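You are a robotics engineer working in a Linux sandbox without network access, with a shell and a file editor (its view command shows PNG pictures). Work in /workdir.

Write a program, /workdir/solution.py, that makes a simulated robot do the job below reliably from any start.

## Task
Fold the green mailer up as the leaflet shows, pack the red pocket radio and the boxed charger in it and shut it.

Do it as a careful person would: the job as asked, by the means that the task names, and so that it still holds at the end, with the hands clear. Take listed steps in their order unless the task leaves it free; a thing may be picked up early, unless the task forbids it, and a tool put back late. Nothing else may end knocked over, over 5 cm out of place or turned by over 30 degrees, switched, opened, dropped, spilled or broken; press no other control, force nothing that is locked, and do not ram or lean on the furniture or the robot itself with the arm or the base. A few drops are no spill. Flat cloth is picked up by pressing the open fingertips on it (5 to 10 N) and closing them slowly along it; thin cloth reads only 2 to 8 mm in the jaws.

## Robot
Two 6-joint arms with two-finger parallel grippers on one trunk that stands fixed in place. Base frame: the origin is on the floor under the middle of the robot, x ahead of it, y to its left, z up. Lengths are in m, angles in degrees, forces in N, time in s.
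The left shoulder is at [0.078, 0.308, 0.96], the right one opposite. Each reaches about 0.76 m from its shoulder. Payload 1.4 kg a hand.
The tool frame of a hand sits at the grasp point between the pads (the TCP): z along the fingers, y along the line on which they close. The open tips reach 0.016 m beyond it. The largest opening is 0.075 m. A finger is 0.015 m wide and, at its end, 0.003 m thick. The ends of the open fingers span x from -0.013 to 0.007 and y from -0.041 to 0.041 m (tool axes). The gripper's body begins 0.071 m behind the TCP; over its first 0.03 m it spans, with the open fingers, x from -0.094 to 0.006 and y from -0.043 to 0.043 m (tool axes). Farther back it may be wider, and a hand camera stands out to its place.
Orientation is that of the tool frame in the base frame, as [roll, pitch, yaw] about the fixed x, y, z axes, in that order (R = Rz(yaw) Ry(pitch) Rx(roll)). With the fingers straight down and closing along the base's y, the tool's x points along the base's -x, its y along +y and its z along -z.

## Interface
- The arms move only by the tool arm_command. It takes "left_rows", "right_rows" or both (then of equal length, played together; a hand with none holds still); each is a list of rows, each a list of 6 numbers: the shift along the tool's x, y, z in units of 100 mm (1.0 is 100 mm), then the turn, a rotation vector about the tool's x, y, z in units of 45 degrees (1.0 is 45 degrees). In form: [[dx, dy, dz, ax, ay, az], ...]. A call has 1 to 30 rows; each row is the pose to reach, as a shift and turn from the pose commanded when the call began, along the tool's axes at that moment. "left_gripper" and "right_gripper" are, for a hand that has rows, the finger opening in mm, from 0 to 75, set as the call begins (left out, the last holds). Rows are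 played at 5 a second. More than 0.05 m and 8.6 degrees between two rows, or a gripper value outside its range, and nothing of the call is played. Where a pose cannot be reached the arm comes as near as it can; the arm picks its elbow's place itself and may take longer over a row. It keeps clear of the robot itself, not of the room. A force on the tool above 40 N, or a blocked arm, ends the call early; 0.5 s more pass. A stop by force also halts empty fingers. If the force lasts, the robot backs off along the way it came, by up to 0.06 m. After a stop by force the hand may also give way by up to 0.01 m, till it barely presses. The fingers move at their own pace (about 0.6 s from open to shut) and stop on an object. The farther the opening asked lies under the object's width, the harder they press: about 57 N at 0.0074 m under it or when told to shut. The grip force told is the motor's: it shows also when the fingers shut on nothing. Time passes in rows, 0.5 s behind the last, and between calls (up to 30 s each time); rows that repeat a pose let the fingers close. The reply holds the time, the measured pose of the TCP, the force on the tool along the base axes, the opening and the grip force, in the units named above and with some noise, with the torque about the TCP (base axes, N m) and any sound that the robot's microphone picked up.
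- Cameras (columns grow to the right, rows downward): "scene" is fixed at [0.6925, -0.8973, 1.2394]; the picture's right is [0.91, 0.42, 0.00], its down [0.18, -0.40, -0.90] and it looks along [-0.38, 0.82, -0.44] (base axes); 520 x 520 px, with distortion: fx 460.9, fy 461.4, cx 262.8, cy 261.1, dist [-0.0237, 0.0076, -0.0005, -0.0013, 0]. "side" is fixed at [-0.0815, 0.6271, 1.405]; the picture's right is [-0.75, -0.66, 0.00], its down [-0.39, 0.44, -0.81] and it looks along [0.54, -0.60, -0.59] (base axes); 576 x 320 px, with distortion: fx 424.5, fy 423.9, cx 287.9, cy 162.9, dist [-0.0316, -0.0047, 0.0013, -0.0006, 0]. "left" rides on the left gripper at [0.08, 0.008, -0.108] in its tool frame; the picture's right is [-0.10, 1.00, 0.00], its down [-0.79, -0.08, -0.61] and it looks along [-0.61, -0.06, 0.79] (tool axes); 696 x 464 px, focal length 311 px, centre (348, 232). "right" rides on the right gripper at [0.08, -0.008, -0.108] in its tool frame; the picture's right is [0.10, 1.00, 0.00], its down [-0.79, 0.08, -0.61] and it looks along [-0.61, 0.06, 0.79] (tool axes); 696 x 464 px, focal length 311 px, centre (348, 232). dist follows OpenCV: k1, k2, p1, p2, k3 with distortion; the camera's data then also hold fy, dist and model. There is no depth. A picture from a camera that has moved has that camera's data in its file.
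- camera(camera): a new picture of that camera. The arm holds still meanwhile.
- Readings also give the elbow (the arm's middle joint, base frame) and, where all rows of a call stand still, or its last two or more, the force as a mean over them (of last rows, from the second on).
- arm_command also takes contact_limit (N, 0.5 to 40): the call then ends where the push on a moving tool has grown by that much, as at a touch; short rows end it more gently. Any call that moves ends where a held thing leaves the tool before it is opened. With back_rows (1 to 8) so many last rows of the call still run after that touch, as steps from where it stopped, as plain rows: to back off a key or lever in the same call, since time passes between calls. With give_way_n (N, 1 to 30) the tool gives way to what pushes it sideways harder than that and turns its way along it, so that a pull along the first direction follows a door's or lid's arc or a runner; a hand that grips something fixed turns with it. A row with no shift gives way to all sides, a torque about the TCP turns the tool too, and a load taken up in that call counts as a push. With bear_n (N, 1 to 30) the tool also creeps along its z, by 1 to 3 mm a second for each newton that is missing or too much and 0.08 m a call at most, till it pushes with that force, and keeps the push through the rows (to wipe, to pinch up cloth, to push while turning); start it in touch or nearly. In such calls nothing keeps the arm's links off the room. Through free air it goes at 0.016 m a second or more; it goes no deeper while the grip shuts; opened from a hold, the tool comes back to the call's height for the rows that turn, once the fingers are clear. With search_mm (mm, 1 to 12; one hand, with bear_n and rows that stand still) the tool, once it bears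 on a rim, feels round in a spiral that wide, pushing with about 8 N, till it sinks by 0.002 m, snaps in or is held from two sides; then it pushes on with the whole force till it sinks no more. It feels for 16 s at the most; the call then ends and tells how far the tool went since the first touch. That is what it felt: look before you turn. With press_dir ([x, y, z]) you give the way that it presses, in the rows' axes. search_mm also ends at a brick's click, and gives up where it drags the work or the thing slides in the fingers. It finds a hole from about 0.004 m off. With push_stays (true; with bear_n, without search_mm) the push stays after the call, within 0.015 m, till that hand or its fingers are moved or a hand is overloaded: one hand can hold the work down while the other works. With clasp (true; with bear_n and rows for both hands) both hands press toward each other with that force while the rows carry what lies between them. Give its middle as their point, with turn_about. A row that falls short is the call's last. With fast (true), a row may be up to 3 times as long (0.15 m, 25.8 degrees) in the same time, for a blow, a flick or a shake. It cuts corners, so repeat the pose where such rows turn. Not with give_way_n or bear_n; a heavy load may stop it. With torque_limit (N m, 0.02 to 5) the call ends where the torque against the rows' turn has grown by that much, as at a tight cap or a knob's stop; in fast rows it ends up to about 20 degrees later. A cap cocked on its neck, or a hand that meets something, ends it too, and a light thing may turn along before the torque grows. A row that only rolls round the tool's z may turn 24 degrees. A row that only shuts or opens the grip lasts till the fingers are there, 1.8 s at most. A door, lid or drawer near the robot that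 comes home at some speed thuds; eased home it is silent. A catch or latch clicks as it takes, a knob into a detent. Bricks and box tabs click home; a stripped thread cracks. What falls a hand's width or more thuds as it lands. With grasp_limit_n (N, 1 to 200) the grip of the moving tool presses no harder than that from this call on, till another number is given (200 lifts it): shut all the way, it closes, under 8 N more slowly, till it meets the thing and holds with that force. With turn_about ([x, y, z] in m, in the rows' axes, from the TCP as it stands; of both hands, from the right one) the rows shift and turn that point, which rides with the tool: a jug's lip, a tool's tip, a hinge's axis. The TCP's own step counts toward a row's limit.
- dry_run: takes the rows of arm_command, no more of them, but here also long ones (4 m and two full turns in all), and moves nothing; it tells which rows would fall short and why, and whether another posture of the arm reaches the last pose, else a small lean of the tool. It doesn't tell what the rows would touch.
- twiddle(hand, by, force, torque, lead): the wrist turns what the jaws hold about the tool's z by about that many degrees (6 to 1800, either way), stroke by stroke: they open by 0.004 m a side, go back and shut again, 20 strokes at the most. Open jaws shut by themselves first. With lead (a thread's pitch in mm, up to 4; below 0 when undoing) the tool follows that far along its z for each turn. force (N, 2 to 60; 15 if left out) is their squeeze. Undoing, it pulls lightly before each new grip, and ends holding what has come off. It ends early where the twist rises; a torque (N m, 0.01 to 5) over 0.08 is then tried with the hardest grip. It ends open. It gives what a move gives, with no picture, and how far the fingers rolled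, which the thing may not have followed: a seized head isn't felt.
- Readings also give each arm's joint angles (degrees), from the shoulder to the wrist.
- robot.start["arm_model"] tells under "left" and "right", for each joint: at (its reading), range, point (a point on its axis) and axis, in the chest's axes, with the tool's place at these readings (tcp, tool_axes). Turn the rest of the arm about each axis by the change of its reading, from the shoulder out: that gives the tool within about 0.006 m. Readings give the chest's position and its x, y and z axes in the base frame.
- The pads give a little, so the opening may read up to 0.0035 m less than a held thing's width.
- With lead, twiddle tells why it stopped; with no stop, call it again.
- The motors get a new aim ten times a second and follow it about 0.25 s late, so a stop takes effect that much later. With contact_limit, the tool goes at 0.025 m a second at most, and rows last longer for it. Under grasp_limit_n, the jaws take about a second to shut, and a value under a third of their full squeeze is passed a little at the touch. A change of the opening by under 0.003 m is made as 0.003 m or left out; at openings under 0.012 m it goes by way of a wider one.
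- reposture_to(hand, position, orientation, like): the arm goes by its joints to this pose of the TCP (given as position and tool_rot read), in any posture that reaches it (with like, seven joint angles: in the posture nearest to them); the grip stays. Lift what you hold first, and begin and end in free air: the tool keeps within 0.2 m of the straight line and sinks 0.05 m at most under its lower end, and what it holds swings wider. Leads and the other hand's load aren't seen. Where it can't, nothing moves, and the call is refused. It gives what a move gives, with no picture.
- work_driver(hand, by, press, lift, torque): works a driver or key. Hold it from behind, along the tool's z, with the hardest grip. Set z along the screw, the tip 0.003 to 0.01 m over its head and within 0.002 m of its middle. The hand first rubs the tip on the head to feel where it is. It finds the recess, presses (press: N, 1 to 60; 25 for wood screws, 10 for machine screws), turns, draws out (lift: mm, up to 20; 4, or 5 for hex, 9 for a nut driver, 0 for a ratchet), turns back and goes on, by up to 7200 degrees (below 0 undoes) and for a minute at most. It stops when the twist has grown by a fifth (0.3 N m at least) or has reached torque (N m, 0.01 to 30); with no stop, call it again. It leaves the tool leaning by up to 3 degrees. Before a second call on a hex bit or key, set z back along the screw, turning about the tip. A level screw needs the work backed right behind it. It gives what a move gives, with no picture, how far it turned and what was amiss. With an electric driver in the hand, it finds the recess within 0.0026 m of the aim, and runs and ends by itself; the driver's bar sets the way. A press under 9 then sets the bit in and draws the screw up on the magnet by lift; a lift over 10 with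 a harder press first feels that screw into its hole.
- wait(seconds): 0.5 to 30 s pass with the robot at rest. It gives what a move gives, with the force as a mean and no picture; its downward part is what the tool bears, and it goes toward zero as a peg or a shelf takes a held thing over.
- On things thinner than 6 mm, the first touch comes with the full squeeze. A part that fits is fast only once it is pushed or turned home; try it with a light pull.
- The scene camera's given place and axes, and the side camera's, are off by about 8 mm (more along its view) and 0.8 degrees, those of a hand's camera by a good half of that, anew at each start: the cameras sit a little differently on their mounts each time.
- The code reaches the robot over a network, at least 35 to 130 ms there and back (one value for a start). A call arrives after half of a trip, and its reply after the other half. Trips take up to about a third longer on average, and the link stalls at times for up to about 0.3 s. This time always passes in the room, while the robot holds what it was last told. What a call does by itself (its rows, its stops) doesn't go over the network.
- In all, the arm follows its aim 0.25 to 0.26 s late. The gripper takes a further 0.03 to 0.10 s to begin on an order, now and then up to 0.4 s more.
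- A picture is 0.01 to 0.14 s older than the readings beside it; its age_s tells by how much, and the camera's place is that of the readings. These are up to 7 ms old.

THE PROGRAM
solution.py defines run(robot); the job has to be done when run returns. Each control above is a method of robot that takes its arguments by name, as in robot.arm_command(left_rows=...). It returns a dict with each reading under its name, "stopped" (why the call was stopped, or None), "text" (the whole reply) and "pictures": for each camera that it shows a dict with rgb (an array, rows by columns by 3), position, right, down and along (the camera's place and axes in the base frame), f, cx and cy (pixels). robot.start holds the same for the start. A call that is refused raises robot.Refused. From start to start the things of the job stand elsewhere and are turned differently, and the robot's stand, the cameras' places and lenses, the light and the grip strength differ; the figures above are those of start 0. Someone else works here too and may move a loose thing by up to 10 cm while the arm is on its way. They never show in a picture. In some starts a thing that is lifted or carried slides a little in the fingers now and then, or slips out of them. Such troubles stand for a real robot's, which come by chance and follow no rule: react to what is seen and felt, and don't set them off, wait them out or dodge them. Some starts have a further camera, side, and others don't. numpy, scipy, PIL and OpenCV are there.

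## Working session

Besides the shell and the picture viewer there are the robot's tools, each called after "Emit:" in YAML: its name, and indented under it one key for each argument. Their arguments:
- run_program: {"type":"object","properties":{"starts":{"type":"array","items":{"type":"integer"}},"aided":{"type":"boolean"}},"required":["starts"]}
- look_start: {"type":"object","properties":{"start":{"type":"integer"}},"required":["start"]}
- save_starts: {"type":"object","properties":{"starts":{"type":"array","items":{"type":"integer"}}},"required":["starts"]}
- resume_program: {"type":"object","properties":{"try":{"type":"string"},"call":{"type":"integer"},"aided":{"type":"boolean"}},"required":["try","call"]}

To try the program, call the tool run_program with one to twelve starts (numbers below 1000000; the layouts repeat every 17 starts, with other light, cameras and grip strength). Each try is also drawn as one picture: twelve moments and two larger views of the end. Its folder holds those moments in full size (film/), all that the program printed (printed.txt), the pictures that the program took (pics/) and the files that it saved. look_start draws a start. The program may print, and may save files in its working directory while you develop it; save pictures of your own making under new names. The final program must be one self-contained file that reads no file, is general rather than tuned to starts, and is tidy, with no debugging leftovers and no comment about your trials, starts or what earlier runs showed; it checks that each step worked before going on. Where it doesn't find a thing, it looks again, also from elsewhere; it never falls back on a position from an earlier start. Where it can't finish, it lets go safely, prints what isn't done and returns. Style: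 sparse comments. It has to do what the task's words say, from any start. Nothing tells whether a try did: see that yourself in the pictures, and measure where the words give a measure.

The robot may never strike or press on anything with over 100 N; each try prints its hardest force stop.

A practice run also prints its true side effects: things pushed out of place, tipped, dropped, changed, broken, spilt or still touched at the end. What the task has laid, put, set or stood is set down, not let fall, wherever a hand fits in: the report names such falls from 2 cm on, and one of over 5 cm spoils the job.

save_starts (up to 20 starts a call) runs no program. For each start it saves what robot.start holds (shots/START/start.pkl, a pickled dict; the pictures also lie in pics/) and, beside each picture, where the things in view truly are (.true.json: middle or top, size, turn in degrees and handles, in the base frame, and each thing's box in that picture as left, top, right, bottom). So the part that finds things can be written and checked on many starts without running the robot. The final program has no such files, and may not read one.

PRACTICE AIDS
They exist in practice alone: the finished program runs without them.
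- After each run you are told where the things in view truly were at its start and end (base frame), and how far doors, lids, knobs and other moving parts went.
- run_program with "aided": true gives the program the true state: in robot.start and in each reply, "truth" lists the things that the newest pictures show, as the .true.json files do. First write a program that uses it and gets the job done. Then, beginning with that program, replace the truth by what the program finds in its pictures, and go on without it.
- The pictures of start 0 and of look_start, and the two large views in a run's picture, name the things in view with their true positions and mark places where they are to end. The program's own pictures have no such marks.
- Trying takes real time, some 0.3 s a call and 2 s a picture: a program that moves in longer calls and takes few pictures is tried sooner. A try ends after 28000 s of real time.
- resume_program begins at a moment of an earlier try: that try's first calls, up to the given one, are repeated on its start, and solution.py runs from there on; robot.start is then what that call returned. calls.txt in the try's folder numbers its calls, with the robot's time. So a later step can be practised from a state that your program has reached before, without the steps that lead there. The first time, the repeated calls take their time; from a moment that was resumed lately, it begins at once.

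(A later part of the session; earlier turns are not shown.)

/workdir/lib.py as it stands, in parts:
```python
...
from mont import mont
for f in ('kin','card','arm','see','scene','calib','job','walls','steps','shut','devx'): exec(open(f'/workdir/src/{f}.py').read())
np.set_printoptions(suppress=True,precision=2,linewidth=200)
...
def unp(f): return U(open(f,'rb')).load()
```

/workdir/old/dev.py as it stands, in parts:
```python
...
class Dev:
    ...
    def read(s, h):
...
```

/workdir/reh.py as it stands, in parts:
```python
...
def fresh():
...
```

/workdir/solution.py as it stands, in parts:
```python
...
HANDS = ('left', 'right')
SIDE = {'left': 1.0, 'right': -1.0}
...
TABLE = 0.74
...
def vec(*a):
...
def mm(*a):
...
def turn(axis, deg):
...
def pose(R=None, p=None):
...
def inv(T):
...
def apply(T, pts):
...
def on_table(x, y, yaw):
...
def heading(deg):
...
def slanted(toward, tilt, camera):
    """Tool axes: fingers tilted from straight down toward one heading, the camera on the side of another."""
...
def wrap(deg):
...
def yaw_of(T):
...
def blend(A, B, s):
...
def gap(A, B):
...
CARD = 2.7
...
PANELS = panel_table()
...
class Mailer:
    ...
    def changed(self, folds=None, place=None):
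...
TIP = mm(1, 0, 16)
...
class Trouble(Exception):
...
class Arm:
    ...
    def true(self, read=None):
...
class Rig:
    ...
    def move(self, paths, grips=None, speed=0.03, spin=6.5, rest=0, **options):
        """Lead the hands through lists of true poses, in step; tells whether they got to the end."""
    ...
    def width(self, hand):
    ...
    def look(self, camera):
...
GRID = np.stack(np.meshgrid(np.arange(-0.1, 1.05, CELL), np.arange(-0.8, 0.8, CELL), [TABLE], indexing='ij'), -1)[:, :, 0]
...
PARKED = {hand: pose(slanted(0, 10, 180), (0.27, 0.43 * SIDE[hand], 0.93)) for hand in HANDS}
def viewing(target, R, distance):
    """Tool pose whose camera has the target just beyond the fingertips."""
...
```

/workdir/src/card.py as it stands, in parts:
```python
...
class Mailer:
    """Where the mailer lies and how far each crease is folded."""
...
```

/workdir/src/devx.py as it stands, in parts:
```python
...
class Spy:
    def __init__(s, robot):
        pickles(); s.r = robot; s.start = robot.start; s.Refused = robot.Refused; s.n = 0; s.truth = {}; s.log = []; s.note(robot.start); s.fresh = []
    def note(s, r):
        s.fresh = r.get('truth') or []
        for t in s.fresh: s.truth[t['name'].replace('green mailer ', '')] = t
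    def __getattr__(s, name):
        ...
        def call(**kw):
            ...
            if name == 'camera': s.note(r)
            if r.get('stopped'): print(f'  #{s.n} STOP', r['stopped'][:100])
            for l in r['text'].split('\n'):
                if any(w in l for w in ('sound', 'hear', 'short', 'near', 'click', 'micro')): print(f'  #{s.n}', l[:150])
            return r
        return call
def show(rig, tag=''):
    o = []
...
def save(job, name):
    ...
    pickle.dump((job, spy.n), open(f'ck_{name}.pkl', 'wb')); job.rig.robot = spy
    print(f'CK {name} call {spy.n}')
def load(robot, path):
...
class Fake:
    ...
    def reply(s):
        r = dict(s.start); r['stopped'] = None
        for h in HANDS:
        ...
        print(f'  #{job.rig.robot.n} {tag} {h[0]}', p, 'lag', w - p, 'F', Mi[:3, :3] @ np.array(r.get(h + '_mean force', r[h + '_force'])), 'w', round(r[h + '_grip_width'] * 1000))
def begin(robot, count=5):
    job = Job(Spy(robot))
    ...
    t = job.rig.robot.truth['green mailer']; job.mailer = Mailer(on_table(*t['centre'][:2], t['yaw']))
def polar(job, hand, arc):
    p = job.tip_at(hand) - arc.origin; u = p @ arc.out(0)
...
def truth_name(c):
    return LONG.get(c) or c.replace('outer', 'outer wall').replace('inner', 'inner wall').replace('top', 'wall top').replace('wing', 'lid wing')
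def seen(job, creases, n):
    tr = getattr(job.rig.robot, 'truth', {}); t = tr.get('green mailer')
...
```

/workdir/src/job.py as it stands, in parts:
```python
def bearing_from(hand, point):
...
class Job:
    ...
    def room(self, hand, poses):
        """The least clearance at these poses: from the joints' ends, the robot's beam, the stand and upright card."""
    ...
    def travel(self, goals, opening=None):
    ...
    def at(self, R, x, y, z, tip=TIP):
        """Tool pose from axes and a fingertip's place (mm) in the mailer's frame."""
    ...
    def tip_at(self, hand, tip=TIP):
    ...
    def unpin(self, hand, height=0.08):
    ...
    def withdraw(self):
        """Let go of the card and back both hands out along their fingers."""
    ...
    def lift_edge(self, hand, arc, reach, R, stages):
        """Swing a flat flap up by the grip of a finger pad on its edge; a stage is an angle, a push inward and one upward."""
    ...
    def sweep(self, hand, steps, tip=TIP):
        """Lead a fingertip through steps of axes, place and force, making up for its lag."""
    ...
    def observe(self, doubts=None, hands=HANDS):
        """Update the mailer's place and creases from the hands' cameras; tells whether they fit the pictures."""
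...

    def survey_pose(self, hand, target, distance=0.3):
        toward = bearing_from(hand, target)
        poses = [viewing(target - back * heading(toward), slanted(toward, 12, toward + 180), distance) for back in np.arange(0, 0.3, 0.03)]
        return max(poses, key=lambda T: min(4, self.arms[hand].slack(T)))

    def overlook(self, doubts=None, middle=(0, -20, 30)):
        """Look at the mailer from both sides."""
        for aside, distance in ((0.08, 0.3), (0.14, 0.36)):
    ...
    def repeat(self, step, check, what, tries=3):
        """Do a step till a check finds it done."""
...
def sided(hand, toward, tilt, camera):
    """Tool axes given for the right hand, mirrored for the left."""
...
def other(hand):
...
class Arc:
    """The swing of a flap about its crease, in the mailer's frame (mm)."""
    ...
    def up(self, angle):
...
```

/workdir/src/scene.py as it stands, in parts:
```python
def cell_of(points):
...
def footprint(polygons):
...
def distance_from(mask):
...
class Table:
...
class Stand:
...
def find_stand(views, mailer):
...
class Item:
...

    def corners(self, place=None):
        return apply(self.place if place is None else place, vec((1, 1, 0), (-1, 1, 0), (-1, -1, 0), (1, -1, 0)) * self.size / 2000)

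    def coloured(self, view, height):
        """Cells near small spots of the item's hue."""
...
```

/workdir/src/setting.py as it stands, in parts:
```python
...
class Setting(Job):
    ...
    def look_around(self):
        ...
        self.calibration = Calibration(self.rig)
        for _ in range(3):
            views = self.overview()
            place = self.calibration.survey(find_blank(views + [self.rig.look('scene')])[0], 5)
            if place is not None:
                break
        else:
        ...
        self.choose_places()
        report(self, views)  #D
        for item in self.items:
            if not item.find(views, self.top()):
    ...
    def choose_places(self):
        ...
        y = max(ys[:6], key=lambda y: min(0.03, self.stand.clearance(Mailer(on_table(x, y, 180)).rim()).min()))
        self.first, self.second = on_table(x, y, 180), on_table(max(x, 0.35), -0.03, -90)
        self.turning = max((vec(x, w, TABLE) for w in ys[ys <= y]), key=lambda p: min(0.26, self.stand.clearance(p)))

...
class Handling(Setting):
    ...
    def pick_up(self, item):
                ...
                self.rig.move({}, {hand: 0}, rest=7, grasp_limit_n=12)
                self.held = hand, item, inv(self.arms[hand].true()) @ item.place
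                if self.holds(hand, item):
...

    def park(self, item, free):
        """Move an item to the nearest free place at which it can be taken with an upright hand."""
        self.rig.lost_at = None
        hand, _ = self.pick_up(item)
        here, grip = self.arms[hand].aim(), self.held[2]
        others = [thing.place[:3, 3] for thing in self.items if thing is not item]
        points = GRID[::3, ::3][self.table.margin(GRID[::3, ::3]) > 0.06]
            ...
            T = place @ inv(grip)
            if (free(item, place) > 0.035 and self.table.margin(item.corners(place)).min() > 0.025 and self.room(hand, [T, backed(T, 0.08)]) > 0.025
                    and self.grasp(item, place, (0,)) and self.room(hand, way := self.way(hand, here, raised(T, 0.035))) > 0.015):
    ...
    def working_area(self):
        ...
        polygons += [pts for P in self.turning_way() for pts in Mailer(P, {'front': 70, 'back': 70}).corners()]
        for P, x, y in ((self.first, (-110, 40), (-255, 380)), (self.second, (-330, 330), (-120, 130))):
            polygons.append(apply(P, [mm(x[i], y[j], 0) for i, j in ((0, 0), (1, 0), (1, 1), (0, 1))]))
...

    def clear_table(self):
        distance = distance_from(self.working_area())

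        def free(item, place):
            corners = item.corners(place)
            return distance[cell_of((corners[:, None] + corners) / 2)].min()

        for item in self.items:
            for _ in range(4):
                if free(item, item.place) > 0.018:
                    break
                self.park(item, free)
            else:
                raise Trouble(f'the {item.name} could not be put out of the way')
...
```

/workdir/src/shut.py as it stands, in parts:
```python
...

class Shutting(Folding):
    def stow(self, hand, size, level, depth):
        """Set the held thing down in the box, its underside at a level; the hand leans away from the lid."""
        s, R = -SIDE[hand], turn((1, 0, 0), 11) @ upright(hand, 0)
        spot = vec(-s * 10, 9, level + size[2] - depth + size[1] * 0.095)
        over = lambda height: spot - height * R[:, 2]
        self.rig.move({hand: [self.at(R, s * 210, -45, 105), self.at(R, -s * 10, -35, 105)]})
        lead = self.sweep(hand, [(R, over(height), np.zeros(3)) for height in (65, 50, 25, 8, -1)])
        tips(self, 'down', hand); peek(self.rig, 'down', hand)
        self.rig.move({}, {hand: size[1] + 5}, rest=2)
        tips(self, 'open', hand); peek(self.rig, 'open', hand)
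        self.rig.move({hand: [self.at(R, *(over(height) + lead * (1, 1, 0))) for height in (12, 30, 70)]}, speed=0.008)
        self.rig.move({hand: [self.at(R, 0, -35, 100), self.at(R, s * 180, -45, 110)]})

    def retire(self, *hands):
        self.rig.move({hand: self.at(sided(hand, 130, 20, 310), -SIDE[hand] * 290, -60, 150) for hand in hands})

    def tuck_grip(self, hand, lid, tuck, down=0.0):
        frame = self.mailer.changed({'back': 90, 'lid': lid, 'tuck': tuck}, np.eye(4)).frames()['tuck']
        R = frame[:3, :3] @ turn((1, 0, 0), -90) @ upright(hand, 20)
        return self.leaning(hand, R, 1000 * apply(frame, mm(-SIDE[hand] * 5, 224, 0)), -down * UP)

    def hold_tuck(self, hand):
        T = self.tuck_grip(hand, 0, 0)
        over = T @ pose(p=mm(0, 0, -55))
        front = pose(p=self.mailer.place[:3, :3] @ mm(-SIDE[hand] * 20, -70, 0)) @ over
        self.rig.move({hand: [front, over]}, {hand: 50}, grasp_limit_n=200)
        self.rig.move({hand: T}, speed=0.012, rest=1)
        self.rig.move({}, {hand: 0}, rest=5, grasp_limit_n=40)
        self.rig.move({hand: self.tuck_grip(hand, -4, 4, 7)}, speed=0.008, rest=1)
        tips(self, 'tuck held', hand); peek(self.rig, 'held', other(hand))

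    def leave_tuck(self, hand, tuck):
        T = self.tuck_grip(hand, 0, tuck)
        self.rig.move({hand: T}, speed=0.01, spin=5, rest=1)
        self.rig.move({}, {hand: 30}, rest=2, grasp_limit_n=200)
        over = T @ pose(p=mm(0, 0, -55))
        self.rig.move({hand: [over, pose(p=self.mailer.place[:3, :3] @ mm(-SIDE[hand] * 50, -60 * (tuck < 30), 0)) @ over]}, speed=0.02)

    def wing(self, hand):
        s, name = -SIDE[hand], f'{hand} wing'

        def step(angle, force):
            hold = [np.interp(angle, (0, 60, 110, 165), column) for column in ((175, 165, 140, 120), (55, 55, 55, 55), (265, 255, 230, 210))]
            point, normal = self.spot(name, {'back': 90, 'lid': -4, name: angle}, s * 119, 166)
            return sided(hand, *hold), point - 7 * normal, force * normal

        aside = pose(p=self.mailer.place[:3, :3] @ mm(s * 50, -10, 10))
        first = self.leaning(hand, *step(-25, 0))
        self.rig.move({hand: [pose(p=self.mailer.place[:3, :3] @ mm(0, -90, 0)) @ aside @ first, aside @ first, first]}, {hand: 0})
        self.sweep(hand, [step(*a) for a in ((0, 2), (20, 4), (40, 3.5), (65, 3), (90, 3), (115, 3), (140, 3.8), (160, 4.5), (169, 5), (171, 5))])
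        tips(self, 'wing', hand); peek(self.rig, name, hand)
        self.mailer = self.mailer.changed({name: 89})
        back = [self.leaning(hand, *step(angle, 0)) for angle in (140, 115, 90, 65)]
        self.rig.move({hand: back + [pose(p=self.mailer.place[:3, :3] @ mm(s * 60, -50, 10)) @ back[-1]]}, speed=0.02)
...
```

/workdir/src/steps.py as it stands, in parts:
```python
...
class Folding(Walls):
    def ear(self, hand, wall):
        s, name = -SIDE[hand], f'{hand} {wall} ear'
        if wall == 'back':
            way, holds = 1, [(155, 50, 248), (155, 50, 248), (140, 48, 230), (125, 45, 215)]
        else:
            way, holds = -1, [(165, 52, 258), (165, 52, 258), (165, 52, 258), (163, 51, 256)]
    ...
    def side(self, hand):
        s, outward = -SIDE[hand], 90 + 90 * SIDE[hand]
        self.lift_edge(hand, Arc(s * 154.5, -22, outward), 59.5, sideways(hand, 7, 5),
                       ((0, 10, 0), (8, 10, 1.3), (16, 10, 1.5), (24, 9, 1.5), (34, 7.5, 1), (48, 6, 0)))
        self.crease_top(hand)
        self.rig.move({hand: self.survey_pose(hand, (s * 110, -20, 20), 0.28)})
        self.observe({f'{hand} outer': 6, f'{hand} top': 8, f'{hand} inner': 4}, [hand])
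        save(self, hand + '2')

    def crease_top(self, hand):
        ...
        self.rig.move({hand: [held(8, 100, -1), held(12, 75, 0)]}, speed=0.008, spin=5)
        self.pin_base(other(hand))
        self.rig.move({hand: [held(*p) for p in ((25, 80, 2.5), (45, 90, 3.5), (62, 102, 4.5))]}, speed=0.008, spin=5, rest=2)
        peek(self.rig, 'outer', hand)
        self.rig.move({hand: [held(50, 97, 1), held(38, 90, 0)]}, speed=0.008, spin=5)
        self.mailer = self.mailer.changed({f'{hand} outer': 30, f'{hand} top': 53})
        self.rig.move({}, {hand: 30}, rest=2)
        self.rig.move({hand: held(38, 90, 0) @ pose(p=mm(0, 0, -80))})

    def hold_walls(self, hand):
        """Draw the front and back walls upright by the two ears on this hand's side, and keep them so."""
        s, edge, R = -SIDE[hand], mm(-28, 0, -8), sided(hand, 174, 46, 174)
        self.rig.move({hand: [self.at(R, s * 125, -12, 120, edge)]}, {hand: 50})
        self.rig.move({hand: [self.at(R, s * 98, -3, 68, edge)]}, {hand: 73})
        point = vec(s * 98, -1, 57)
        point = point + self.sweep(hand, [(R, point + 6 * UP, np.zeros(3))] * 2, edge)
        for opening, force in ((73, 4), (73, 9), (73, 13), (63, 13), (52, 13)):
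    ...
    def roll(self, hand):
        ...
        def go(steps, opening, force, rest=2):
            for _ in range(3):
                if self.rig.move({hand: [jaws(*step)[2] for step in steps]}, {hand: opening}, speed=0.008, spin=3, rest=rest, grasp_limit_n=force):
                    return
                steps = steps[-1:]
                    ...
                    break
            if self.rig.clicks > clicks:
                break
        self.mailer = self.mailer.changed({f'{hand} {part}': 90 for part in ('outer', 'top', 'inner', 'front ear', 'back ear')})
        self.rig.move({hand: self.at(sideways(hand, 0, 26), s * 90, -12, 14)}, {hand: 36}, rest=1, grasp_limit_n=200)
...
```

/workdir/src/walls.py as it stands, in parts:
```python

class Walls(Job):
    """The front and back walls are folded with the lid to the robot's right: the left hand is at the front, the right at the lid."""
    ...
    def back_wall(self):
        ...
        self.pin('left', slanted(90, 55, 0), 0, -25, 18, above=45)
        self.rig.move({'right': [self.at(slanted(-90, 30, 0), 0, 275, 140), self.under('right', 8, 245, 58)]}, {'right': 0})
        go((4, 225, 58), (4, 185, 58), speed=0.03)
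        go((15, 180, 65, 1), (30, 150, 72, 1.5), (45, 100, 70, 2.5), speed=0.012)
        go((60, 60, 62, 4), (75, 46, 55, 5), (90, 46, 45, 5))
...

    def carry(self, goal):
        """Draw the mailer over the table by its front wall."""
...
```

```bash
cd /workdir; python3 - <<'E'
import re
s=open('src/job.py').read()
a=s.index('    def survey_pose('); b=s.index('    def overlook(')
s=s[:a]+'''    def survey_pose(self, hand, target, distance=0.3):
        toward = bearing_from(hand, target)
        poses = [viewing(target - back * heading(toward), slanted(toward, 12, toward + 180), distance + more)
                 for back in (0, 0.05, 0.1, 0.18) for more in (0, 0.06, 0.12)]
        return max(poses, key=lambda T: min(0.015, self.room(hand, [T])))

'''+s[b:]
open('src/job.py','w').write(s)

s=open('src/setting.py').read()
s=s.replace('''    def park(self, item, free):
        """Move an item to the nearest free place at which it can be taken with an upright hand."""
        self.rig.lost_at = None
        hand, _ = self.pick_up(item)
        here, grip = self.arms[hand].aim(), self.held[2]
''','''    def put_aside(self, area):
        """Set the held item down at the nearest place outside an area at which an upright hand can take it."""
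        hand, item, grip = self.held
        here, distance = self.arms[hand].aim(), distance_from(area)
''')
s=s.replace("if (free(item, place) > 0.035 and","if (item.apart(distance, place) > 0.035 and")
s=s.replace('''                self.held = hand, item, inv''','''                self.rig.lost_at = None
                self.held = hand, item, inv''')
a=s.index('    def clear_table(')
s=s[:a]+'''    def clear_table(self):
        area = self.working_area()
        for item in self.items:
            for _ in range(4):
                if item.apart(distance_from(area), item.place) > 0.018:
                    break
                self.pick_up(item)
                self.put_aside(area)
            else:
                raise Trouble(f'the {item.name} could not be put out of the way')
        self.travel(PARKED, 75)
        self.overlook(middle=(0, 35, 0))
'''
open('src/setting.py','w').write(s)
s=open('src/scene.py').read()
s=s.replace('''    def corners(self, place=None):
        return apply(self.place if place is None else place, vec(''','''    def corners(self, place):
        return apply(place, vec(''')
s=s.replace('''    def coloured(self''','''    def apart(self, distance, place):
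        """The least value of a map of distances under the item at a place."""
        corners = self.corners(place)
        return distance[cell_of((corners[:, None] + corners) / 2)].min()

    def coloured(self''')
open('src/scene.py','w').write(s)

def strip(s):
    out=[]
    for l in s.split('\n'):
        if re.match(r'\s*(peek|tips|polar|save|tab|print|lid > 50)\b',l): continue
        l=re.sub(r'; tab\(self, hand, .*\)$','',l)
        out.append(l)
    return '\n'.join(out)

s=strip(open('src/walls.py').read()).replace('class Walls(Job)','class Walls(Handling)')
a=s.index('    def carry(')
s=s[:a]+'''    def carry(self, way):
        """Draw the mailer over the table by its front wall."""
        point, _ = self.spot('front', {}, 50, -79)
        R = turn((1, 0, 0), 90 - self.mailer.folds['front']) @ slanted(180, 18, 0)
        self.travel({'right': self.at(R, *(point - 70 * R[:, 2])), 'left': PARKED['left']}, 30)
        self.rig.move({'right': self.at(R, *point)}, speed=0.02)
        self.rig.move({}, {'right': 0}, grasp_limit_n=20, rest=4)
        grip = inv(self.mailer.place) @ self.arms['right'].true()
        self.rig.move({'right': [place @ grip for place in way]}, spin=5, rest=2)
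        place = self.arms['right'].true() @ inv(grip)
        self.mailer = self.mailer.changed(place=on_table(*place[:2, 3], yaw_of(place)))
        self.rig.move({}, {'right': 30}, rest=3, grasp_limit_n=200)
        self.rig.move({'right': self.at(R, *(point - 70 * R[:, 2]))})

    def walls_reach(self, least, doubt):
        self.stand_off()
        doubts = dict.fromkeys(least, doubt) | {'lid': 6}
        if not self.observe(doubts):
            self.overlook(doubts)
            self.stand_off()
        return all(self.mailer.folds[name] >= angle for name, angle in least.items())

    def stand_walls(self):
        self.stand_off()
        self.repeat(self.break_creases, lambda: self.walls_reach({'front': 8, 'back': 8}, 10), 'the creases of the front and back walls do not bend')
        self.repeat(self.back_wall, lambda: self.walls_reach({'back': 68}, 20), 'the back wall does not stay up')
        self.repeat(self.front_wall, lambda: self.walls_reach({'front': 66}, 20), 'the front wall does not stay up')
        self.carry(self.turning_way())
        self.check_place(0.015, 5)

    def check_place(self, shift=0.025, angle=7, doubts=None):
        """Look at the mailer, and draw it back to its working place if it has strayed."""
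        for _ in range(4):
            self.overlook(doubts)
            if np.all(np.less(gap(self.mailer.place, self.second), (shift, angle))):
                return
            turned = abs(wrap(yaw_of(self.mailer.place) - yaw_of(self.second))) > 45
            self.carry(self.turning_way()[3:] if turned else [blend(self.mailer.place, self.second, s) for s in (0.33, 0.67, 1)])
        raise Trouble('the mailer cannot be brought to where both hands reach it')
'''
open('src/walls.py','w').write(s)

s=strip(open('src/steps.py').read())
s=s.replace('''        self.lift_edge(hand, Arc(s * 154.5, -22, outward), 59.5, sideways(hand, 7, 5),
                       ((0, 10, 0), (8, 10, 1.3), (16, 10, 1.5), (24, 9, 1.5), (34, 7.5, 1), (48, 6, 0)))
        self.crease_top(hand)
        self.rig.move({hand: self.survey_pose(hand, (s * 110, -20, 20), 0.28)})
        self.observe({f'{hand} outer': 6, f'{hand} top': 8, f'{hand} inner': 4}, [hand])
''','''        self.pin_base(other(hand))
        if self.spot(f'{hand} inner', {}, s * 214, 0)[0][2] < 14:
            self.lift_edge(hand, Arc(s * 154.5, -22, outward), 59.5, sideways(hand, 7, 5),
                           ((0, 10, 0), (8, 10, 1.3), (16, 10, 1.5), (24, 9, 1.5), (34, 7.5, 1), (48, 6, 0)))
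        self.crease_top(hand)
        self.stand_by(other(hand))

    def side_bent(self, hand):
        self.check_place(doubts={f'{hand} outer': 12, f'{hand} top': 20, f'{hand} inner': 5})
        outer, top = (self.mailer.folds[f'{hand} {part}'] for part in ('outer', 'top'))
        if outer > 18 and outer + top > 62:
            return True
        self.retire(*HANDS)
        return False
''')
s=s.replace('''            for _ in range(3):
                if self.rig.move({hand: [jaws(*step)[2] for step in steps]}, {hand: opening}, speed=0.008, spin=3, rest=rest, grasp_limit_n=force):
                    return
                steps = steps[-1:]
''','''            self.rig.move({hand: [jaws(*step)[2] for step in steps]}, {hand: opening}, speed=0.008, spin=3, rest=rest, grasp_limit_n=force)
''')
s=s.replace('''            if self.rig.clicks > clicks:
                break
''','''            tab(self, hand, f'opened {opening} pinched {force}')  #D
            if self.rig.clicks > clicks:
                break
''')
s+='''
    def retire(self, *hands):
        self.rig.move({hand: self.at(sided(hand, 130, 20, 310), -SIDE[hand] * 290, -60, 150) for hand in hands})

    def fold_ears(self):
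        for hand in HANDS:
            names = [f'{hand} {wall} ear' for wall in ('back', 'front')]

            def fold():
                self.retire(*HANDS)
                self.pin_base(other(hand))
                for name in names:
                    if self.mailer.folds[name] < 55:
                        self.ear(hand, name.split()[1])
                if hand == 'right':
                    self.press_up(hand, 'front')
                    self.press_up(hand, 'back')
                self.stand_by(other(hand))

            def folded():
                self.check_place(doubts=dict.fromkeys(names, 40) | {'front': 8, 'back': 8})
                return all(self.mailer.folds[name] >= 55 for name in names)

            self.repeat(fold, folded, f'the {hand} ears do not stay folded in')
            self.mailer = self.mailer.changed(dict.fromkeys(names, 85))

    def lock(self, hand):
        if hand == 'left':
            self.hold_walls('right')
            self.roll('left')
            self.unpin('right', 0.05)
            self.rig.move({'right': self.at(slanted(174, 40, 174), 130, -30, 120)})
            self.seat('left')
        else:
            self.seat('left')
            self.roll('right')
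            self.seat('right')
            self.stand_by('right')
        self.stand_by('left')

    def locked(self, hand, clicks):
        """A tab that has clicked home holds its wall up."""
        parts = [f'{hand} {part}' for part in ('outer', 'top', 'inner')]
        self.check_place(doubts=dict.fromkeys(parts, 3 if self.rig.clicks > clicks else 20) | {'front': 5, 'back': 5})
        return self.rig.clicks > clicks and self.mailer.folds[parts[0]] > 80

    def lock_side(self, hand):
        self.retire(*HANDS)
        self.repeat(lambda: self.side(hand), lambda: self.side_bent(hand), f'the {hand} side wall does not bend')
        stage(self, f'{hand}_bent')  #D
        clicks = self.rig.clicks
        self.repeat(lambda: self.lock(hand), lambda: self.locked(hand, clicks), f'the {hand} side wall does not lock')
'''
open('src/steps.py','w').write(s)

s=strip(open('src/shut.py').read())
a=s.index('class Shutting'); b=s.index('    def tuck_grip')
s=s[:a]+'''class Shutting(Folding):
    def stow(self, level, tilt):
        """Set the held item down in the box, its underside at a level; the hand leans away from the lid."""
        hand, item, _ = self.held
        s, R = -SIDE[hand], turn((1, 0, 0), 11) @ upright(hand, tilt)
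        spot = vec(-s * 10, 9, level + item.size[2] - GRIP_DEPTH + item.size[1] * 0.095)
        over = lambda height: spot + height * turn((1, 0, 0), 11)[:, 2]
        beside = self.at(upright(hand, tilt), s * 200, -25, 45)
        for way in (self.way(hand, self.arms[hand].aim(), beside), [self.at(R, s * 185, -35, 100), self.at(R, -s * 10, -20, 100)]):
            self.rig.move({hand: way}, speed=0.025)
            if self.has_dropped():
                self.rig.move({hand: self.at(R, s * 185, -35, 120)}, {hand: 75}, grasp_limit_n=200)
                return
        lead = self.sweep(hand, [(R, over(height), np.zeros(3)) for height in (65, 50, 25, 8, -1)])
        item.place, self.held = self.mailer.place @ pose(p=mm(*spot[:2], 0)), None
        self.rig.move({}, {hand: item.size[1] + 5}, rest=2)
        self.rig.move({hand: [self.at(R, *(over(height) + lead * (1, 1, 0))) for height in (12, 30, 70)]}, speed=0.008)
        self.rig.move({hand: [self.at(R, 0, -35, 100), self.at(R, s * 70, -35, 115)]}, {hand: 75}, rest=1, grasp_limit_n=200)

    def bring(self, item, level):
        self.travel(PARKED, 75)
        while (grasp := self.pick_up(item))[1] not in PLAIN_TILTS:
            self.put_aside(np.linalg.norm(GRID - self.mailer.place[:3, 3], axis=-1) < 0.22)
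        self.stow(level, grasp[1])

    def in_box(self, item, level):
        floor = footprint([self.mailer.corners()[0]])
        hand = min(HANDS, key=lambda hand: gap(self.arms[hand].aim(), self.mailer.place)[0])
        views = [self.rig.look(hand)]
        found = item.find(views, floor, level)
        if not found:
            self.check_place()
            views += [self.rig.look(hand) for hand in HANDS]
            found = item.find(views, floor, level)
        report_item(self, item)  #D
        if not found:
            self.travel(PARKED)
            self.seek(item)
        return found

    def pack(self):
        level = CARD
        for item in self.items:
            self.repeat(lambda: self.bring(item, level), lambda: self.in_box(item, level), f'the {item.name} does not get into the mailer', 4)
            level += item.size[2]
            self.check_place()

'''+s[b:]
s=s.replace("        T = self.tuck_grip(hand, 0, 0)\n        over","        T = self.tuck_grip(hand, self.mailer.folds['lid'], self.mailer.folds['tuck'])\n        over")
s+='''
    def fold_wing(self, hand):
        """The other hand holds the lid by its tuck, and folds that after the second wing."""
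        self.retire(*HANDS)
        self.hold_tuck(other(hand))
        self.wing(hand)
        if hand == 'left':
            self.leave_tuck('right', 0)
        else:
            self.fold_tuck('left')

    def flaps_reach(self, least):
        self.check_place(doubts=dict.fromkeys(least, 20) | {'lid': 6, 'back': 4}, middle=(0, -30, 60))
        return all(self.mailer.folds[name] >= angle for name, angle in least.items())

    def fold_flaps(self):
        self.repeat(lambda: self.fold_wing('left'), lambda: self.flaps_reach({'left wing': 76}), 'the left wing does not stay folded')
        self.repeat(lambda: self.fold_wing('right'), lambda: self.flaps_reach({'right wing': 76, 'tuck': 22}),
                    'the right wing and the tuck do not stay folded')

    def shut_lid(self):
        def step():
            self.retire(*HANDS)
            self.shut('left', 'right')
            self.mailer = self.mailer.changed(dict.fromkeys(('back', 'lid', 'tuck', 'left wing', 'right wing'), 90))

        def is_shut():
            self.overlook({'lid': 20, 'tuck': 20}, (0, -30, 60))
            return self.mailer.folds['lid'] > 84 and self.mailer.folds['tuck'] > 75

        self.repeat(step, is_shut, 'the lid does not shut', 1)
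        self.travel(PARKED)
'''
open('src/shut.py','w').write(s)
s=open('src/walls.py').read()
s=s.replace("def check_place(self, shift=0.025, angle=7, doubts=None):","def check_place(self, shift=0.025, angle=7, **viewpoint):").replace("            self.overlook(doubts)\n            if np.all","            self.overlook(**viewpoint)\n            if np.all")
open('src/walls.py','w').write(s)
E
cat > src/main.py <<'E'


def stages(job):
    return [('finding the things', job.look_around), ('clearing room', job.clear_table), ('placing the blank', job.set_up),
            ('the front and back walls', job.stand_walls), ('the ears', job.fold_ears),
            ('the left side wall', lambda: job.lock_side('left')), ('the right side wall', lambda: job.lock_side('right')),
            ('packing', job.pack), ('the wings and the tuck', job.fold_flaps), ('shutting the lid', job.shut_lid)]


def run(robot):
    job = Shutting(robot)
    todo = stages(job)
    try:
        while todo:
            todo[0][1]()
            todo.pop(0)
    except (Trouble, robot.Refused) as trouble:
        print(f'Stopped: {trouble}. Not done: {", ".join(name for name, _ in todo)}.')
        try:
            if job.held:
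                job.set_down()
            job.withdraw()
        except (Trouble, robot.Refused) as trouble:
            print(f'The hands could not be drawn clear: {trouble}.')
E
python3 - <<'E'
s=open('/workdir/src/devx.py').read()
a=s.index('def begin('); b=s.index('def polar(')
s=s[:a]+s[b:]
a=s.index('def seen(')
s=s[:a]+'''LOG = []
def log(job, text, loud=False):
    n = getattr(job.rig.robot, 'n', 0); open('log.txt', 'a').write(f'#{n} {text}\\n')
    if loud or text.split()[0].isupper() and not text.startswith('SEEN'): print(f'#{n}', text)
def seen(job, m, creases, sighting, views):
    tr = getattr(job.rig.robot, 'truth', {}); t = tr.get('green mailer'); now = {x['name'].replace('green mailer ', '') for x in job.rig.robot.both}
    err = t and (1000 * (m.place[:2, 3] - t['centre'][:2])).round().tolist() + [round(wrap(yaw_of(m.place) - t['yaw']))]
    d = 1000 * (m.place[:2, 3] - job.mailer.place[:2, 3])
    log(job, f'SEEN {(m.place[:2, 3] * 1000).round()} {yaw_of(m.place):.0f} moved {d.round()} {wrap(yaw_of(m.place) - yaw_of(job.mailer.place)):.0f} mis {sighting.mismatch(job.mailer):.3f}>{sighting.mismatch(m):.3f} err {err} ' +
        ' '.join(f"{''.join(w[0] for w in c.split())}={m.folds[c]:.0f}/{tr[truth_name(c)]['now'] if truth_name(c) in now else -99:.0f}" for c in creases if creases[c] > 3 or not t))
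    pickle.dump(([(v.camera, v.pose) for v in views], job.mailer, m, creases, job.stand, {c: tr.get(truth_name(c), {}).get('now') for c in PANELS}), open(f'seen_{job.rig.robot.n}.pkl', 'wb'))
def report(job, views=None):
    t = job.rig.robot.truth.get('green mailer'); m = job.mailer; c = job.calibration
    job.off = t and m.place[:2, 3] - t['centre'][:2]
    log(job, f'cal {(m.place[:2, 3] * 1000).round()} {yaw_of(m.place):.0f} err {t and (1000 * job.off, round(wrap(yaw_of(m.place) - t["yaw"]), 1))} rms {np.sqrt(np.mean(c.fit.fun[40:] ** 2)):.2f} n {len(c.sights)}')
    if views: log(job, f'table {np.round([job.table.near, job.table.far, job.table.right, job.table.left], 2).tolist()} stand {job.stand.place[:2, 3].round(3).tolist()} {yaw_of(job.stand.place):.0f} A {job.first[:2, 3].round(3).tolist()} W {job.turning[1]:.2f}')
def report_item(job, item):
    t = job.rig.robot.truth.get({'radio': 'red pocket radio', 'charger': 'boxed charger'}[item.name]); P = item.place
    log(job, f'{item.name} {(P[:2, 3] * 1000).round()} {yaw_of(P):.0f} {item.scores} err {t and ((1000 * (P[:2, 3] - job.off - t["centre"][:2])).round(), round(wrap(yaw_of(P) - t["yaw"])), t["centre"][2], t.get("tilt"))}')
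def tab(job, hand, tag=''):
    t = job.rig.robot.truth
    if not t: return log(job, f'{tag} w{job.rig.width(hand):.1f} clicks {job.rig.clicks}')
    job.rig.look(hand); a = [t[truth_name(f'{hand} {p}')]['now'] for p in ('outer', 'top', 'inner')]; c = np.radians(np.cumsum(a)); L = vec(58.1, 6.8, 58.9)
    log(job, f'{tag} {a} tab X{93.2 + L @ np.cos(c):.2f} z{1.35 + L @ np.sin(c):.2f} w{job.rig.width(hand):.1f} clicks {job.rig.clicks} f{t["front wall"]["now"]} b{t["back wall"]["now"]} {job.tip_at(hand)}')
def stage(job, name):
    if 'DRY' not in globals(): save(job, name)
def run(robot):
    import traceback
    if RESUME: job = load(robot, RESUME)
    else: job = globals()['JOB'] = Shutting(Spy(robot))
    t0 = time.time()
    try:
        for k, (name, do) in list(enumerate(stages(job)))[FIRST:LAST + 1]:
            log(job, f'--- {name} t{time.time() - t0:.0f}'); do(); job.calibration.views = []; save(job, str(k + 1))
        print('DONE', job.rig.robot.n, round(time.time() - t0))
    except (Trouble, robot.Refused) as e:
        log(job, f'TROUBLE in {name}: {e}')
    except Exception:
        log(job, 'CRASH ' + traceback.format_exc()[-600:])
'''
s=s.replace("s.note(robot.start); s.fresh = []","s.fresh = []; s.note(robot.start); s.fresh = []").replace("        s.fresh = r.get('truth') or []\n","        s.both = s.fresh + (r.get('truth') or []); s.fresh = r.get('truth') or []\n")
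s=s.replace("    print(f'CK {name} call {spy.n}')","    log(job, f'ck {name} call {spy.n}')")
s=s.replace("                if any(w in l for w in ('sound', 'hear', 'short', 'near', 'click', 'micro')): print(f'  #{s.n}', l[:150])","                if any(w in l for w in ('sound', 'hear', 'short', 'near', 'click', 'micro')):\n                    open('log.txt', 'a').write(f'#{s.n} {l[:200]}\\n')\n                    if 'click' not in l: print(f'  #{s.n}', l[:150])")
s=s.replace("if r.get('stopped'): print(f'  #{s.n} STOP', r['stopped'][:100])","if r.get('stopped'):\n                open('log.txt', 'a').write(f'#{s.n} STOP {r[\"stopped\"][:100]}\\n')\n                if 'left the tool' not in r['stopped']: print(f'  #{s.n} STOP', r['stopped'][:100])")
s=s.replace("r = dict(s.start); r['stopped'] = None","r = dict(s.start); r['stopped'] = None; r['text'] = ''")
open('/workdir/src/devx.py','w').write(s)
E
cat > dev.sh <<'E'
#!/bin/bash
# dev.sh FIRST LAST [checkpoint] [extra file]: development build
cd /workdir; cat src/{kin,card,arm,see,scene,calib,job,setting,walls,steps,shut,main,devx}.py > solution.py
echo "FIRST, LAST, RESUME = $1, $2, '$3'" >> solution.py; [ -n "$4" ] && cat src/$4.py >> solution.py; python3 -m py_compile solution.py
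E
cat > final.sh <<'E'
#!/bin/bash
cd /workdir; cat src/{kin,card,arm,see,scene,calib,job,setting,walls,steps,shut,main}.py | grep -v '#D$' > solution.py; python3 -m py_compile solution.py; wc solution.py
E
chmod +x dev.sh final.sh; sed -i "s/'calib','job','walls','steps','shut','devx'/'calib','job','setting','walls','steps','shut','main','devx'/" lib.py reh.py; ./dev.sh 0 2; python3 -m pyflakes solution.py 2>/dev/null | head; grep -n "peek\|tips(\|polar\|save(" src/{job,walls,steps,shut,setting}.py
```

```text
(no output)
```

```bash
cd /workdir; cat > reh2.py <<'E'
# offline rehearsal of the whole program with a fake robot, on stored layouts
from reh import *
from lib import unp
import lib
cv2.setNumThreads(1)
def log(job,text,loud=False):
    if text.split()[0].isupper(): print('   ',text)
report=report_item=stage=lambda *a,**k: None
def build(s):
    f=f'tmp/lay{s}.pkl'
    if not os.path.exists(f):
        j=unp(f'runs/065_start{s}/ck_seen.pkl')[0]; V=j.views+j.cal.views; tb=lib.Table(V,j.mailer); st=lib.find_stand(V,j.mailer)
        pickle.dump((tb.__dict__,st.place,j.mailer.place,[(j.truth[n]['centre'][:2],j.truth[n]['yaw']) for n in ('red pocket radio','boxed charger')]),open(f,'wb'))
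    tb,st,P,its=pickle.load(open(f,'rb'))
    job=fresh(); job.mailer=Mailer(P); job.table=Table.__new__(Table); job.table.__dict__=tb; job.stand.place=st
    for it,(c,y) in zip(job.items,its): it.place=on_table(*c,y)
    return job
Item.find=lambda s,*a: True
Shutting.holds=lambda s,h,i: True
def leaflet_gap(P,foot=None): return 1000*JOB.stand.clearance(P).min()
if __name__=='__main__':
  for s in map(int,sys.argv[2:]):
    JOB=job=build(s); job.choose_places(); t0=time.time()
    print('START',s,'A',job.first[:2,3]*1000,'W',job.turning[1].round(2),'stand',job.stand.place[:2,3]*1000)
    pk=job.pick_up
    def pick(it):
        r=pk(it); print('  pick',it.name,r,it.place[:2,3]*1000,round(yaw_of(it.place))); return r
    job.pick_up=pick; dr=job.drag
    def drag(tr,*a):
        print('  drag',{h[0]:(apply(p[0],TIP)[:2]*1000).round().tolist()+(apply(p[-1],TIP)[:2]*1000).round().tolist() for h,p in tr.items()},round(yaw_of(job.mailer.place))); dr(tr,*a)
    job.drag=drag
    try:
        job.clear_table(); print('  parked',[(it.place[:2,3]*1000,round(yaw_of(it.place))) for it in job.items],round(time.time()-t0))
        job.place_blank(); job.travel(PARKED,75); print('  placed',round(time.time()-t0),job.rig.robot.n)
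        if sys.argv[1]=='all':
            R=job.roll
            def roll(h): R(h); job.rig.clicks+=1
            job.roll=roll
            for name,do in stages(job)[3:]: print(' ',name,job.rig.robot.n); do()
    except Trouble as e: print('TROUBLE',e)
E
(python3 reh2.py part 17 23 24 > tmp/a.txt 2>&1 &  python3 reh2.py part 29 31 21 > tmp/b.txt 2>&1; wait); cut -c1-170 tmp/a.txt tmp/b.txt | head -120
```

```text
START 17 A [380. -20.] W -0.15 stand [551.49  78.79]
Traceback (most recent call last):
  File "/workdir/reh2.py", line 33, in <module>
    job.clear_table(); print('  parked',[(it.place[:2,3]*1000,round(yaw_of(it.place))) for it in job.items],round(time.time()-t0))
    ~~~~~~~~~~~~~~~^^
  File "<string>", line 293, in clear_table
  File "/workdir/reh2.py", line 27, in pick
    r=pk(it); print('  pick',it.name,r,it.place[:2,3]*1000,round(yaw_of(it.place))); return r
  File "<string>", line 207, in pick_up
  File "<string>", line 162, in report_item
AttributeError: 'Item' object has no attribute 'scores'
START 29 A [380. -20.] W -0.15 stand [567.93  59.05]
Traceback (most recent call last):
  File "/workdir/reh2.py", line 33, in <module>
    job.clear_table(); print('  parked',[(it.place[:2,3]*1000,round(yaw_of(it.place))) for it in job.items],round(time.time()-t0))
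    ~~~~~~~~~~~~~~~^^
  File "<string>", line 293, in clear_table
  File "/workdir/reh2.py", line 27, in pick
    r=pk(it); print('  pick',it.name,r,it.place[:2,3]*1000,round(yaw_of(it.place))); return r
  File "<string>", line 207, in pick_up
  File "<string>", line 162, in report_item
AttributeError: 'Item' object has no attribute 'scores'
```

```bash
cd /workdir; python3 - <<'E'
s=open('reh2.py').read()
s=s.replace("report=report_item=stage=lambda *a,**k: None","import reh\nreh.report=reh.report_item=reh.stage=reh.tab=lambda *a,**k: None; reh.log=log")
s=s.replace("def leaflet_gap(P,foot=None): return 1000*JOB.stand.clearance(P).min()","reh.leaflet_gap=lambda P: 1000*JOB.stand.clearance(P).min()")
open('reh2.py','w').write(s)
E
(python3 reh2.py part 17 23 24 > tmp/a.txt 2>&1 &  python3 reh2.py part 29 31 21 > tmp/b.txt 2>&1; wait); cut -c1-170 tmp/a.txt tmp/b.txt | head -120
```

```text
Traceback (most recent call last):
  File "/workdir/reh2.py", line 24, in <module>
    JOB=job=build(s); job.choose_places(); t0=time.time()
            ~~~~~^^^
  File "/workdir/reh2.py", line 16, in build
    job=fresh(); job.mailer=Mailer(P); job.table=Table.__new__(Table); job.table.__dict__=tb; job.stand.place=st
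  File "/workdir/reh.py", line 18, in fresh
    job=Shutting(R0); offline(job); job.rig.robot.card=0; job.mailer=Mailer(on_table(0.38,-0.02,180)); job.rig.move(PARKED); return job
                                                                                                       ~~~~~~~~~~~~^^^^^^^^
  File "<string>", line 129, in move
  File "<string>", line 150, in play
  File "<string>", line 119, in arm_command
  File "/workdir/reh2.py", line 21, in <lambda>
    reh.leaflet_gap=lambda P: 1000*JOB.stand.clearance(P).min()
                                   ^^^
NameError: name 'JOB' is not defined. Did you mean: 'Job'?
Traceback (most recent call last):
  File "/workdir/reh2.py", line 24, in <module>
    JOB=job=build(s); job.choose_places(); t0=time.time()
            ~~~~~^^^
  File "/workdir/reh2.py", line 16, in build
    job=fresh(); job.mailer=Mailer(P); job.table=Table.__new__(Table); job.table.__dict__=tb; job.stand.place=st
  File "/workdir/reh.py", line 18, in fresh
    job=Shutting(R0); offline(job); job.rig.robot.card=0; job.mailer=Mailer(on_table(0.38,-0.02,180)); job.rig.move(PARKED); return job
                                                                                                       ~~~~~~~~~~~~^^^^^^^^
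  File "<string>", line 129, in move
  File "<string>", line 150, in play
  File "<string>", line 119, in arm_command
  File "/workdir/reh2.py", line 21, in <lambda>
    reh.leaflet_gap=lambda P: 1000*JOB.stand.clearance(P).min()
                                   ^^^
NameError: name 'JOB' is not defined. Did you mean: 'Job'?
```

```bash
cd /workdir; sed -i "s/^reh.leaflet_gap=lambda P: .*/reh.leaflet_gap=lambda P: 1000*JOB.stand.clearance(P).min() if 'JOB' in globals() else 99/" reh2.py
(python3 reh2.py part 17 23 24 > tmp/a.txt 2>&1 &  python3 reh2.py part 29 31 21 > tmp/b.txt 2>&1; wait); cut -c1-170 tmp/a.txt tmp/b.txt | head -120
```

```text
START 17 A [380. -20.] W -0.15 stand [551.49  78.79]
  pick radio ('right', 10) [ 547. -313.] 49
  pick charger ('left', 0) [362. 160.] -160
  parked [(array([ 469.91, -469.96]), 12), (array([364.92, 369.98]), -167)] 2
  drag {'l': [496.0, 88.0, 435.0, 37.0], 'r': [633.0, -214.0, 452.0, -293.0]} -94
  drag {'l': [332.0, 0.0, 416.0, 4.0], 'r': [452.0, -293.0, 362.0, -309.0]} -116
  drag {'l': [416.0, 4.0, 492.0, 56.0], 'r': [524.0, -296.0, 425.0, -255.0]} -148
  placed 4 40
START 23 A [390. -20.] W -0.03 stand [646.93 138.04]
  pick charger ('left', 0) [511. 251.] 159
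  parked [(array([ 703., -307.]), -6), (array([499.92, 369.99]), -171)] 1
  drag {'l': [557.0, -72.0, 403.0, 16.0], 'r': [432.0, -279.0, 450.0, -221.0]} 53
  drag {'l': [498.0, 87.0, 382.0, 127.0], 'r': [450.0, -221.0, 554.0, -132.0]} 95
  drag {'l': [508.0, 25.0, 440.0, 65.0], 'r': [380.0, -190.0, 490.0, -180.0]} 138
  placed 4 31
START 24 A [335. -50.] W -0.17 stand [438.74  89.21]
  pick radio ('right', 0) [ 282. -352.] -169
  pick charger ('left', 0) [287. 228.] 105
  parked [(array([ 229.96, -469.95]), 100), (array([289.94, 384.98]), -160)] 2
  drag {'l': [310.0, 32.0, 285.0, 35.0], 'r': [339.0, -196.0, 447.0, -128.0]} 142
  #22 {'lbeam': 14, 'rbeam': 6}
  placed 3 28
START 29 A [380. -20.] W -0.15 stand [567.93  59.05]
  pick radio ('right', 0) [ 411. -461.] 128
  pick charger ('left', 10) [497. 114.] -28
  parked [(array([ 409.92, -484.96]), -173), (array([499.9 , 369.98]), 9)] 2
  drag {'l': [499.0, -57.0, 335.0, 1.0], 'r': [323.0, -358.0, 324.0, -347.0]} 123
  drag {'l': [393.0, -21.0, 330.0, 65.0], 'r': [324.0, -347.0, 425.0, -255.0]} 151
  placed 4 34
START 31 A [335. -20.] W -0.02 stand [425.47 248.07]
  pick radio ('right', 0) [ 329. -261.] 49
TROUBLE there is no room to put the radio aside
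START 21 A [380. -20.] W -0.02 stand [611.67 218.04]
  pick radio ('right', 0) [ 549. -263.] 76
  parked [(array([ 469.92, -469.97]), -168), (array([523., 371.]), 39)] 2
  drag {'l': [438.0, 262.0, 498.0, 133.0], 'r': [566.0, -43.0, 389.0, -180.0]} -96
  drag {'l': [337.0, 103.0, 430.0, 65.0], 'r': [480.0, -199.0, 335.0, -255.0]} -138
  placed 3 25
```

```bash
cd /workdir; python3 - <<'E'
s=open('src/walls.py').read()
s=s.replace('''        self.rig.move({'right': [self.at(slanted(-90, 30, 0), 0, 275, 140), self.under('right', 8, 245, 58)]}, {'right': 0})
        go((4, 225, 58), (4, 185, 58), speed=0.03)
''','''        low = np.clip(self.mailer.folds['back'] - 9, 4, 8)
        self.rig.move({'right': [self.at(slanted(-90, 30, 0), 0, 275, 140), self.under('right', low + 3, 245, 58)]}, {'right': 0})
        go((low, 228, 58), (low, 185, 58), speed=0.03)
''')
open('src/walls.py','w').write(s)
s=open('src/setting.py').read()
s=s.replace("((self.first, (-110, 40), (-255, 380)), (self.second, (-330, 330), (-120, 130)))","((self.first, (-110, 40), (-250, 300)), (self.second, (-320, 320), (-120, 130)))")
open('src/setting.py','w').write(s)
s=open('src/steps.py').read()
s=s.replace("[(155, 50, 248), (155, 50, 248), (140, 48, 230), (125, 45, 215)]","[(start, 50, start + 92), (start, 50, start + 92), (min(start, 140), 48, 230), (125, 45, 215)]")
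s=s.replace("""        if wall == 'back':
            way, holds""","""        if wall == 'back':
            start = 155 if hand == 'right' or self.stand.clearance(apply(self.mailer.place, mm(-260, 150, 60))) > 0.03 else 140
            way, holds""")
open('src/steps.py','w').write(s)
E
(FF=1 python3 reh2.py all 24 31 > tmp/a.txt 2>&1 &  FF=1 python3 reh2.py all 23 > tmp/b.txt 2>&1; wait); cut -c1-150 tmp/a.txt tmp/b.txt | grep -v drag | head -150
```

```text
START 24 A [335. -50.] W -0.17 stand [438.74  89.21]
  pick radio ('right', 0) [ 282. -352.] -169
  pick charger ('left', 0) [287. 228.] 105
  parked [(array([ 271.93, -454.75]), 179), (array([287.39, 368.86]), -163)] 2
  #22 {'lbeam': 14, 'rbeam': 6}
  #24 {'lbeam': 20}
  #25 {'lbeam': 17}
  #26 {'lbeam': 17}
  placed 3 28
  the front and back walls 28
  #43 {'lleaflet': 24}
  #52 {'lleaflet': 22, 'ltable': 6}
  #58 {'lleaflet': 25}
  #79 {'ltable': 7}
  #85 {'rbeam': -7}
  #86 {'rbeam': -8}
  #87 {'rbeam': 8}
  #88 {'rbeam': -15}
  the ears 91
  #94 {'rbeam': 14}
  #95 {'lleaflet': -1}
  #96 {'lleaflet': 6}
  #105 {'lbeam': 0}
  #106 {'lbeam': 9}
  #131 {'rbeam': 3}
  #132 {'rbeam': 12}
  #141 {'rbeam': 9}
  #142 {'rbeam': 15}
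  #143 {'rbeam': 6}
  the left side wall 149
  #152 {'rbeam': 14}
  #163 {'ltable': 7}
  #176 {'rbeam': 14}
  #222 {'ltable': 5}
  the right side wall 225
  #238 {'rtable': 8}
  #262 {'ltable': 5}
  packing 295
  pick radio ('right', 0) [ 271.93 -454.75] 179
  pick charger ('left', 0) [287.39 368.86] -163
  the wings and the tuck 329
  #335 {'lleaflet': 6}
  #336 {'lleaflet': 13}
  #368 {'lbeam': 2}
  shutting the lid 373
  #393 {'lbeam': 5}
START 31 A [335. -20.] W -0.02 stand [425.47 248.07]
  pick radio ('right', 0) [ 329. -261.] 49
TROUBLE there is no room to put the radio aside
START 23 A [390. -20.] W -0.03 stand [646.93 138.04]
  pick charger ('left', 0) [511. 251.] 159
  parked [(array([ 703., -307.]), -6), (array([497.6 , 371.01]), -171)] 1
  placed 4 31
  the front and back walls 31
  #46 {'ltable': 7}
  #55 {'ltable': 7}
  #71 {'ltable': 8}
  the ears 94
  the left side wall 152
  #165 {'ltable': 8}
  #225 {'ltable': 4}
  the right side wall 228
  #241 {'rtable': 8}
  #265 {'ltable': 4}
  #293 {'rtable': 7}
  packing 298
  pick radio ('right', 20) [ 624.2  -320.78] -6
  pick radio ('right', 0) [ 497.34 -320.12] -2
  pick charger ('left', 0) [497.6  371.01] -171
  the wings and the tuck 349
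  #372 {'ljoint': -1}
  #373 {'ljoint': 4}
  shutting the lid 393
```

```bash
cd /workdir; python3 - <<'E'
s=open('src/walls.py').read()
s=s.replace("self.spot('front', {}, 50, -79)","self.spot('front', {}, 30, -79)")
open('src/walls.py','w').write(s)
s=open('src/setting.py').read()
s=s.replace("on_table(max(x, 0.35), -0.03, -90)","on_table(np.clip(x, 0.35, 0.38), -0.03, -90)").replace("vec(x, w, TABLE) for w in","vec(max(x, 0.355), w, TABLE) for w in")
s=s.replace("        report(self, views)  #D\n","        report(self, views); pickle.dump((views, self.mailer), open('views.pkl', 'wb'))  #D\n")
open('src/setting.py','w').write(s)
E
FF=1 python3 reh2.py all 24 2>&1 | sed -n '/front and back/,/ears/p'; ./dev.sh 0 9
```

```text
  the front and back walls 28
  #43 {'lleaflet': 24}
  #52 {'lleaflet': 22, 'ltable': 6}
  #58 {'lleaflet': 25}
  #79 {'ltable': 7}
  #85 {'rbeam': 13}
  #86 {'rbeam': 12}
  the ears 91
```

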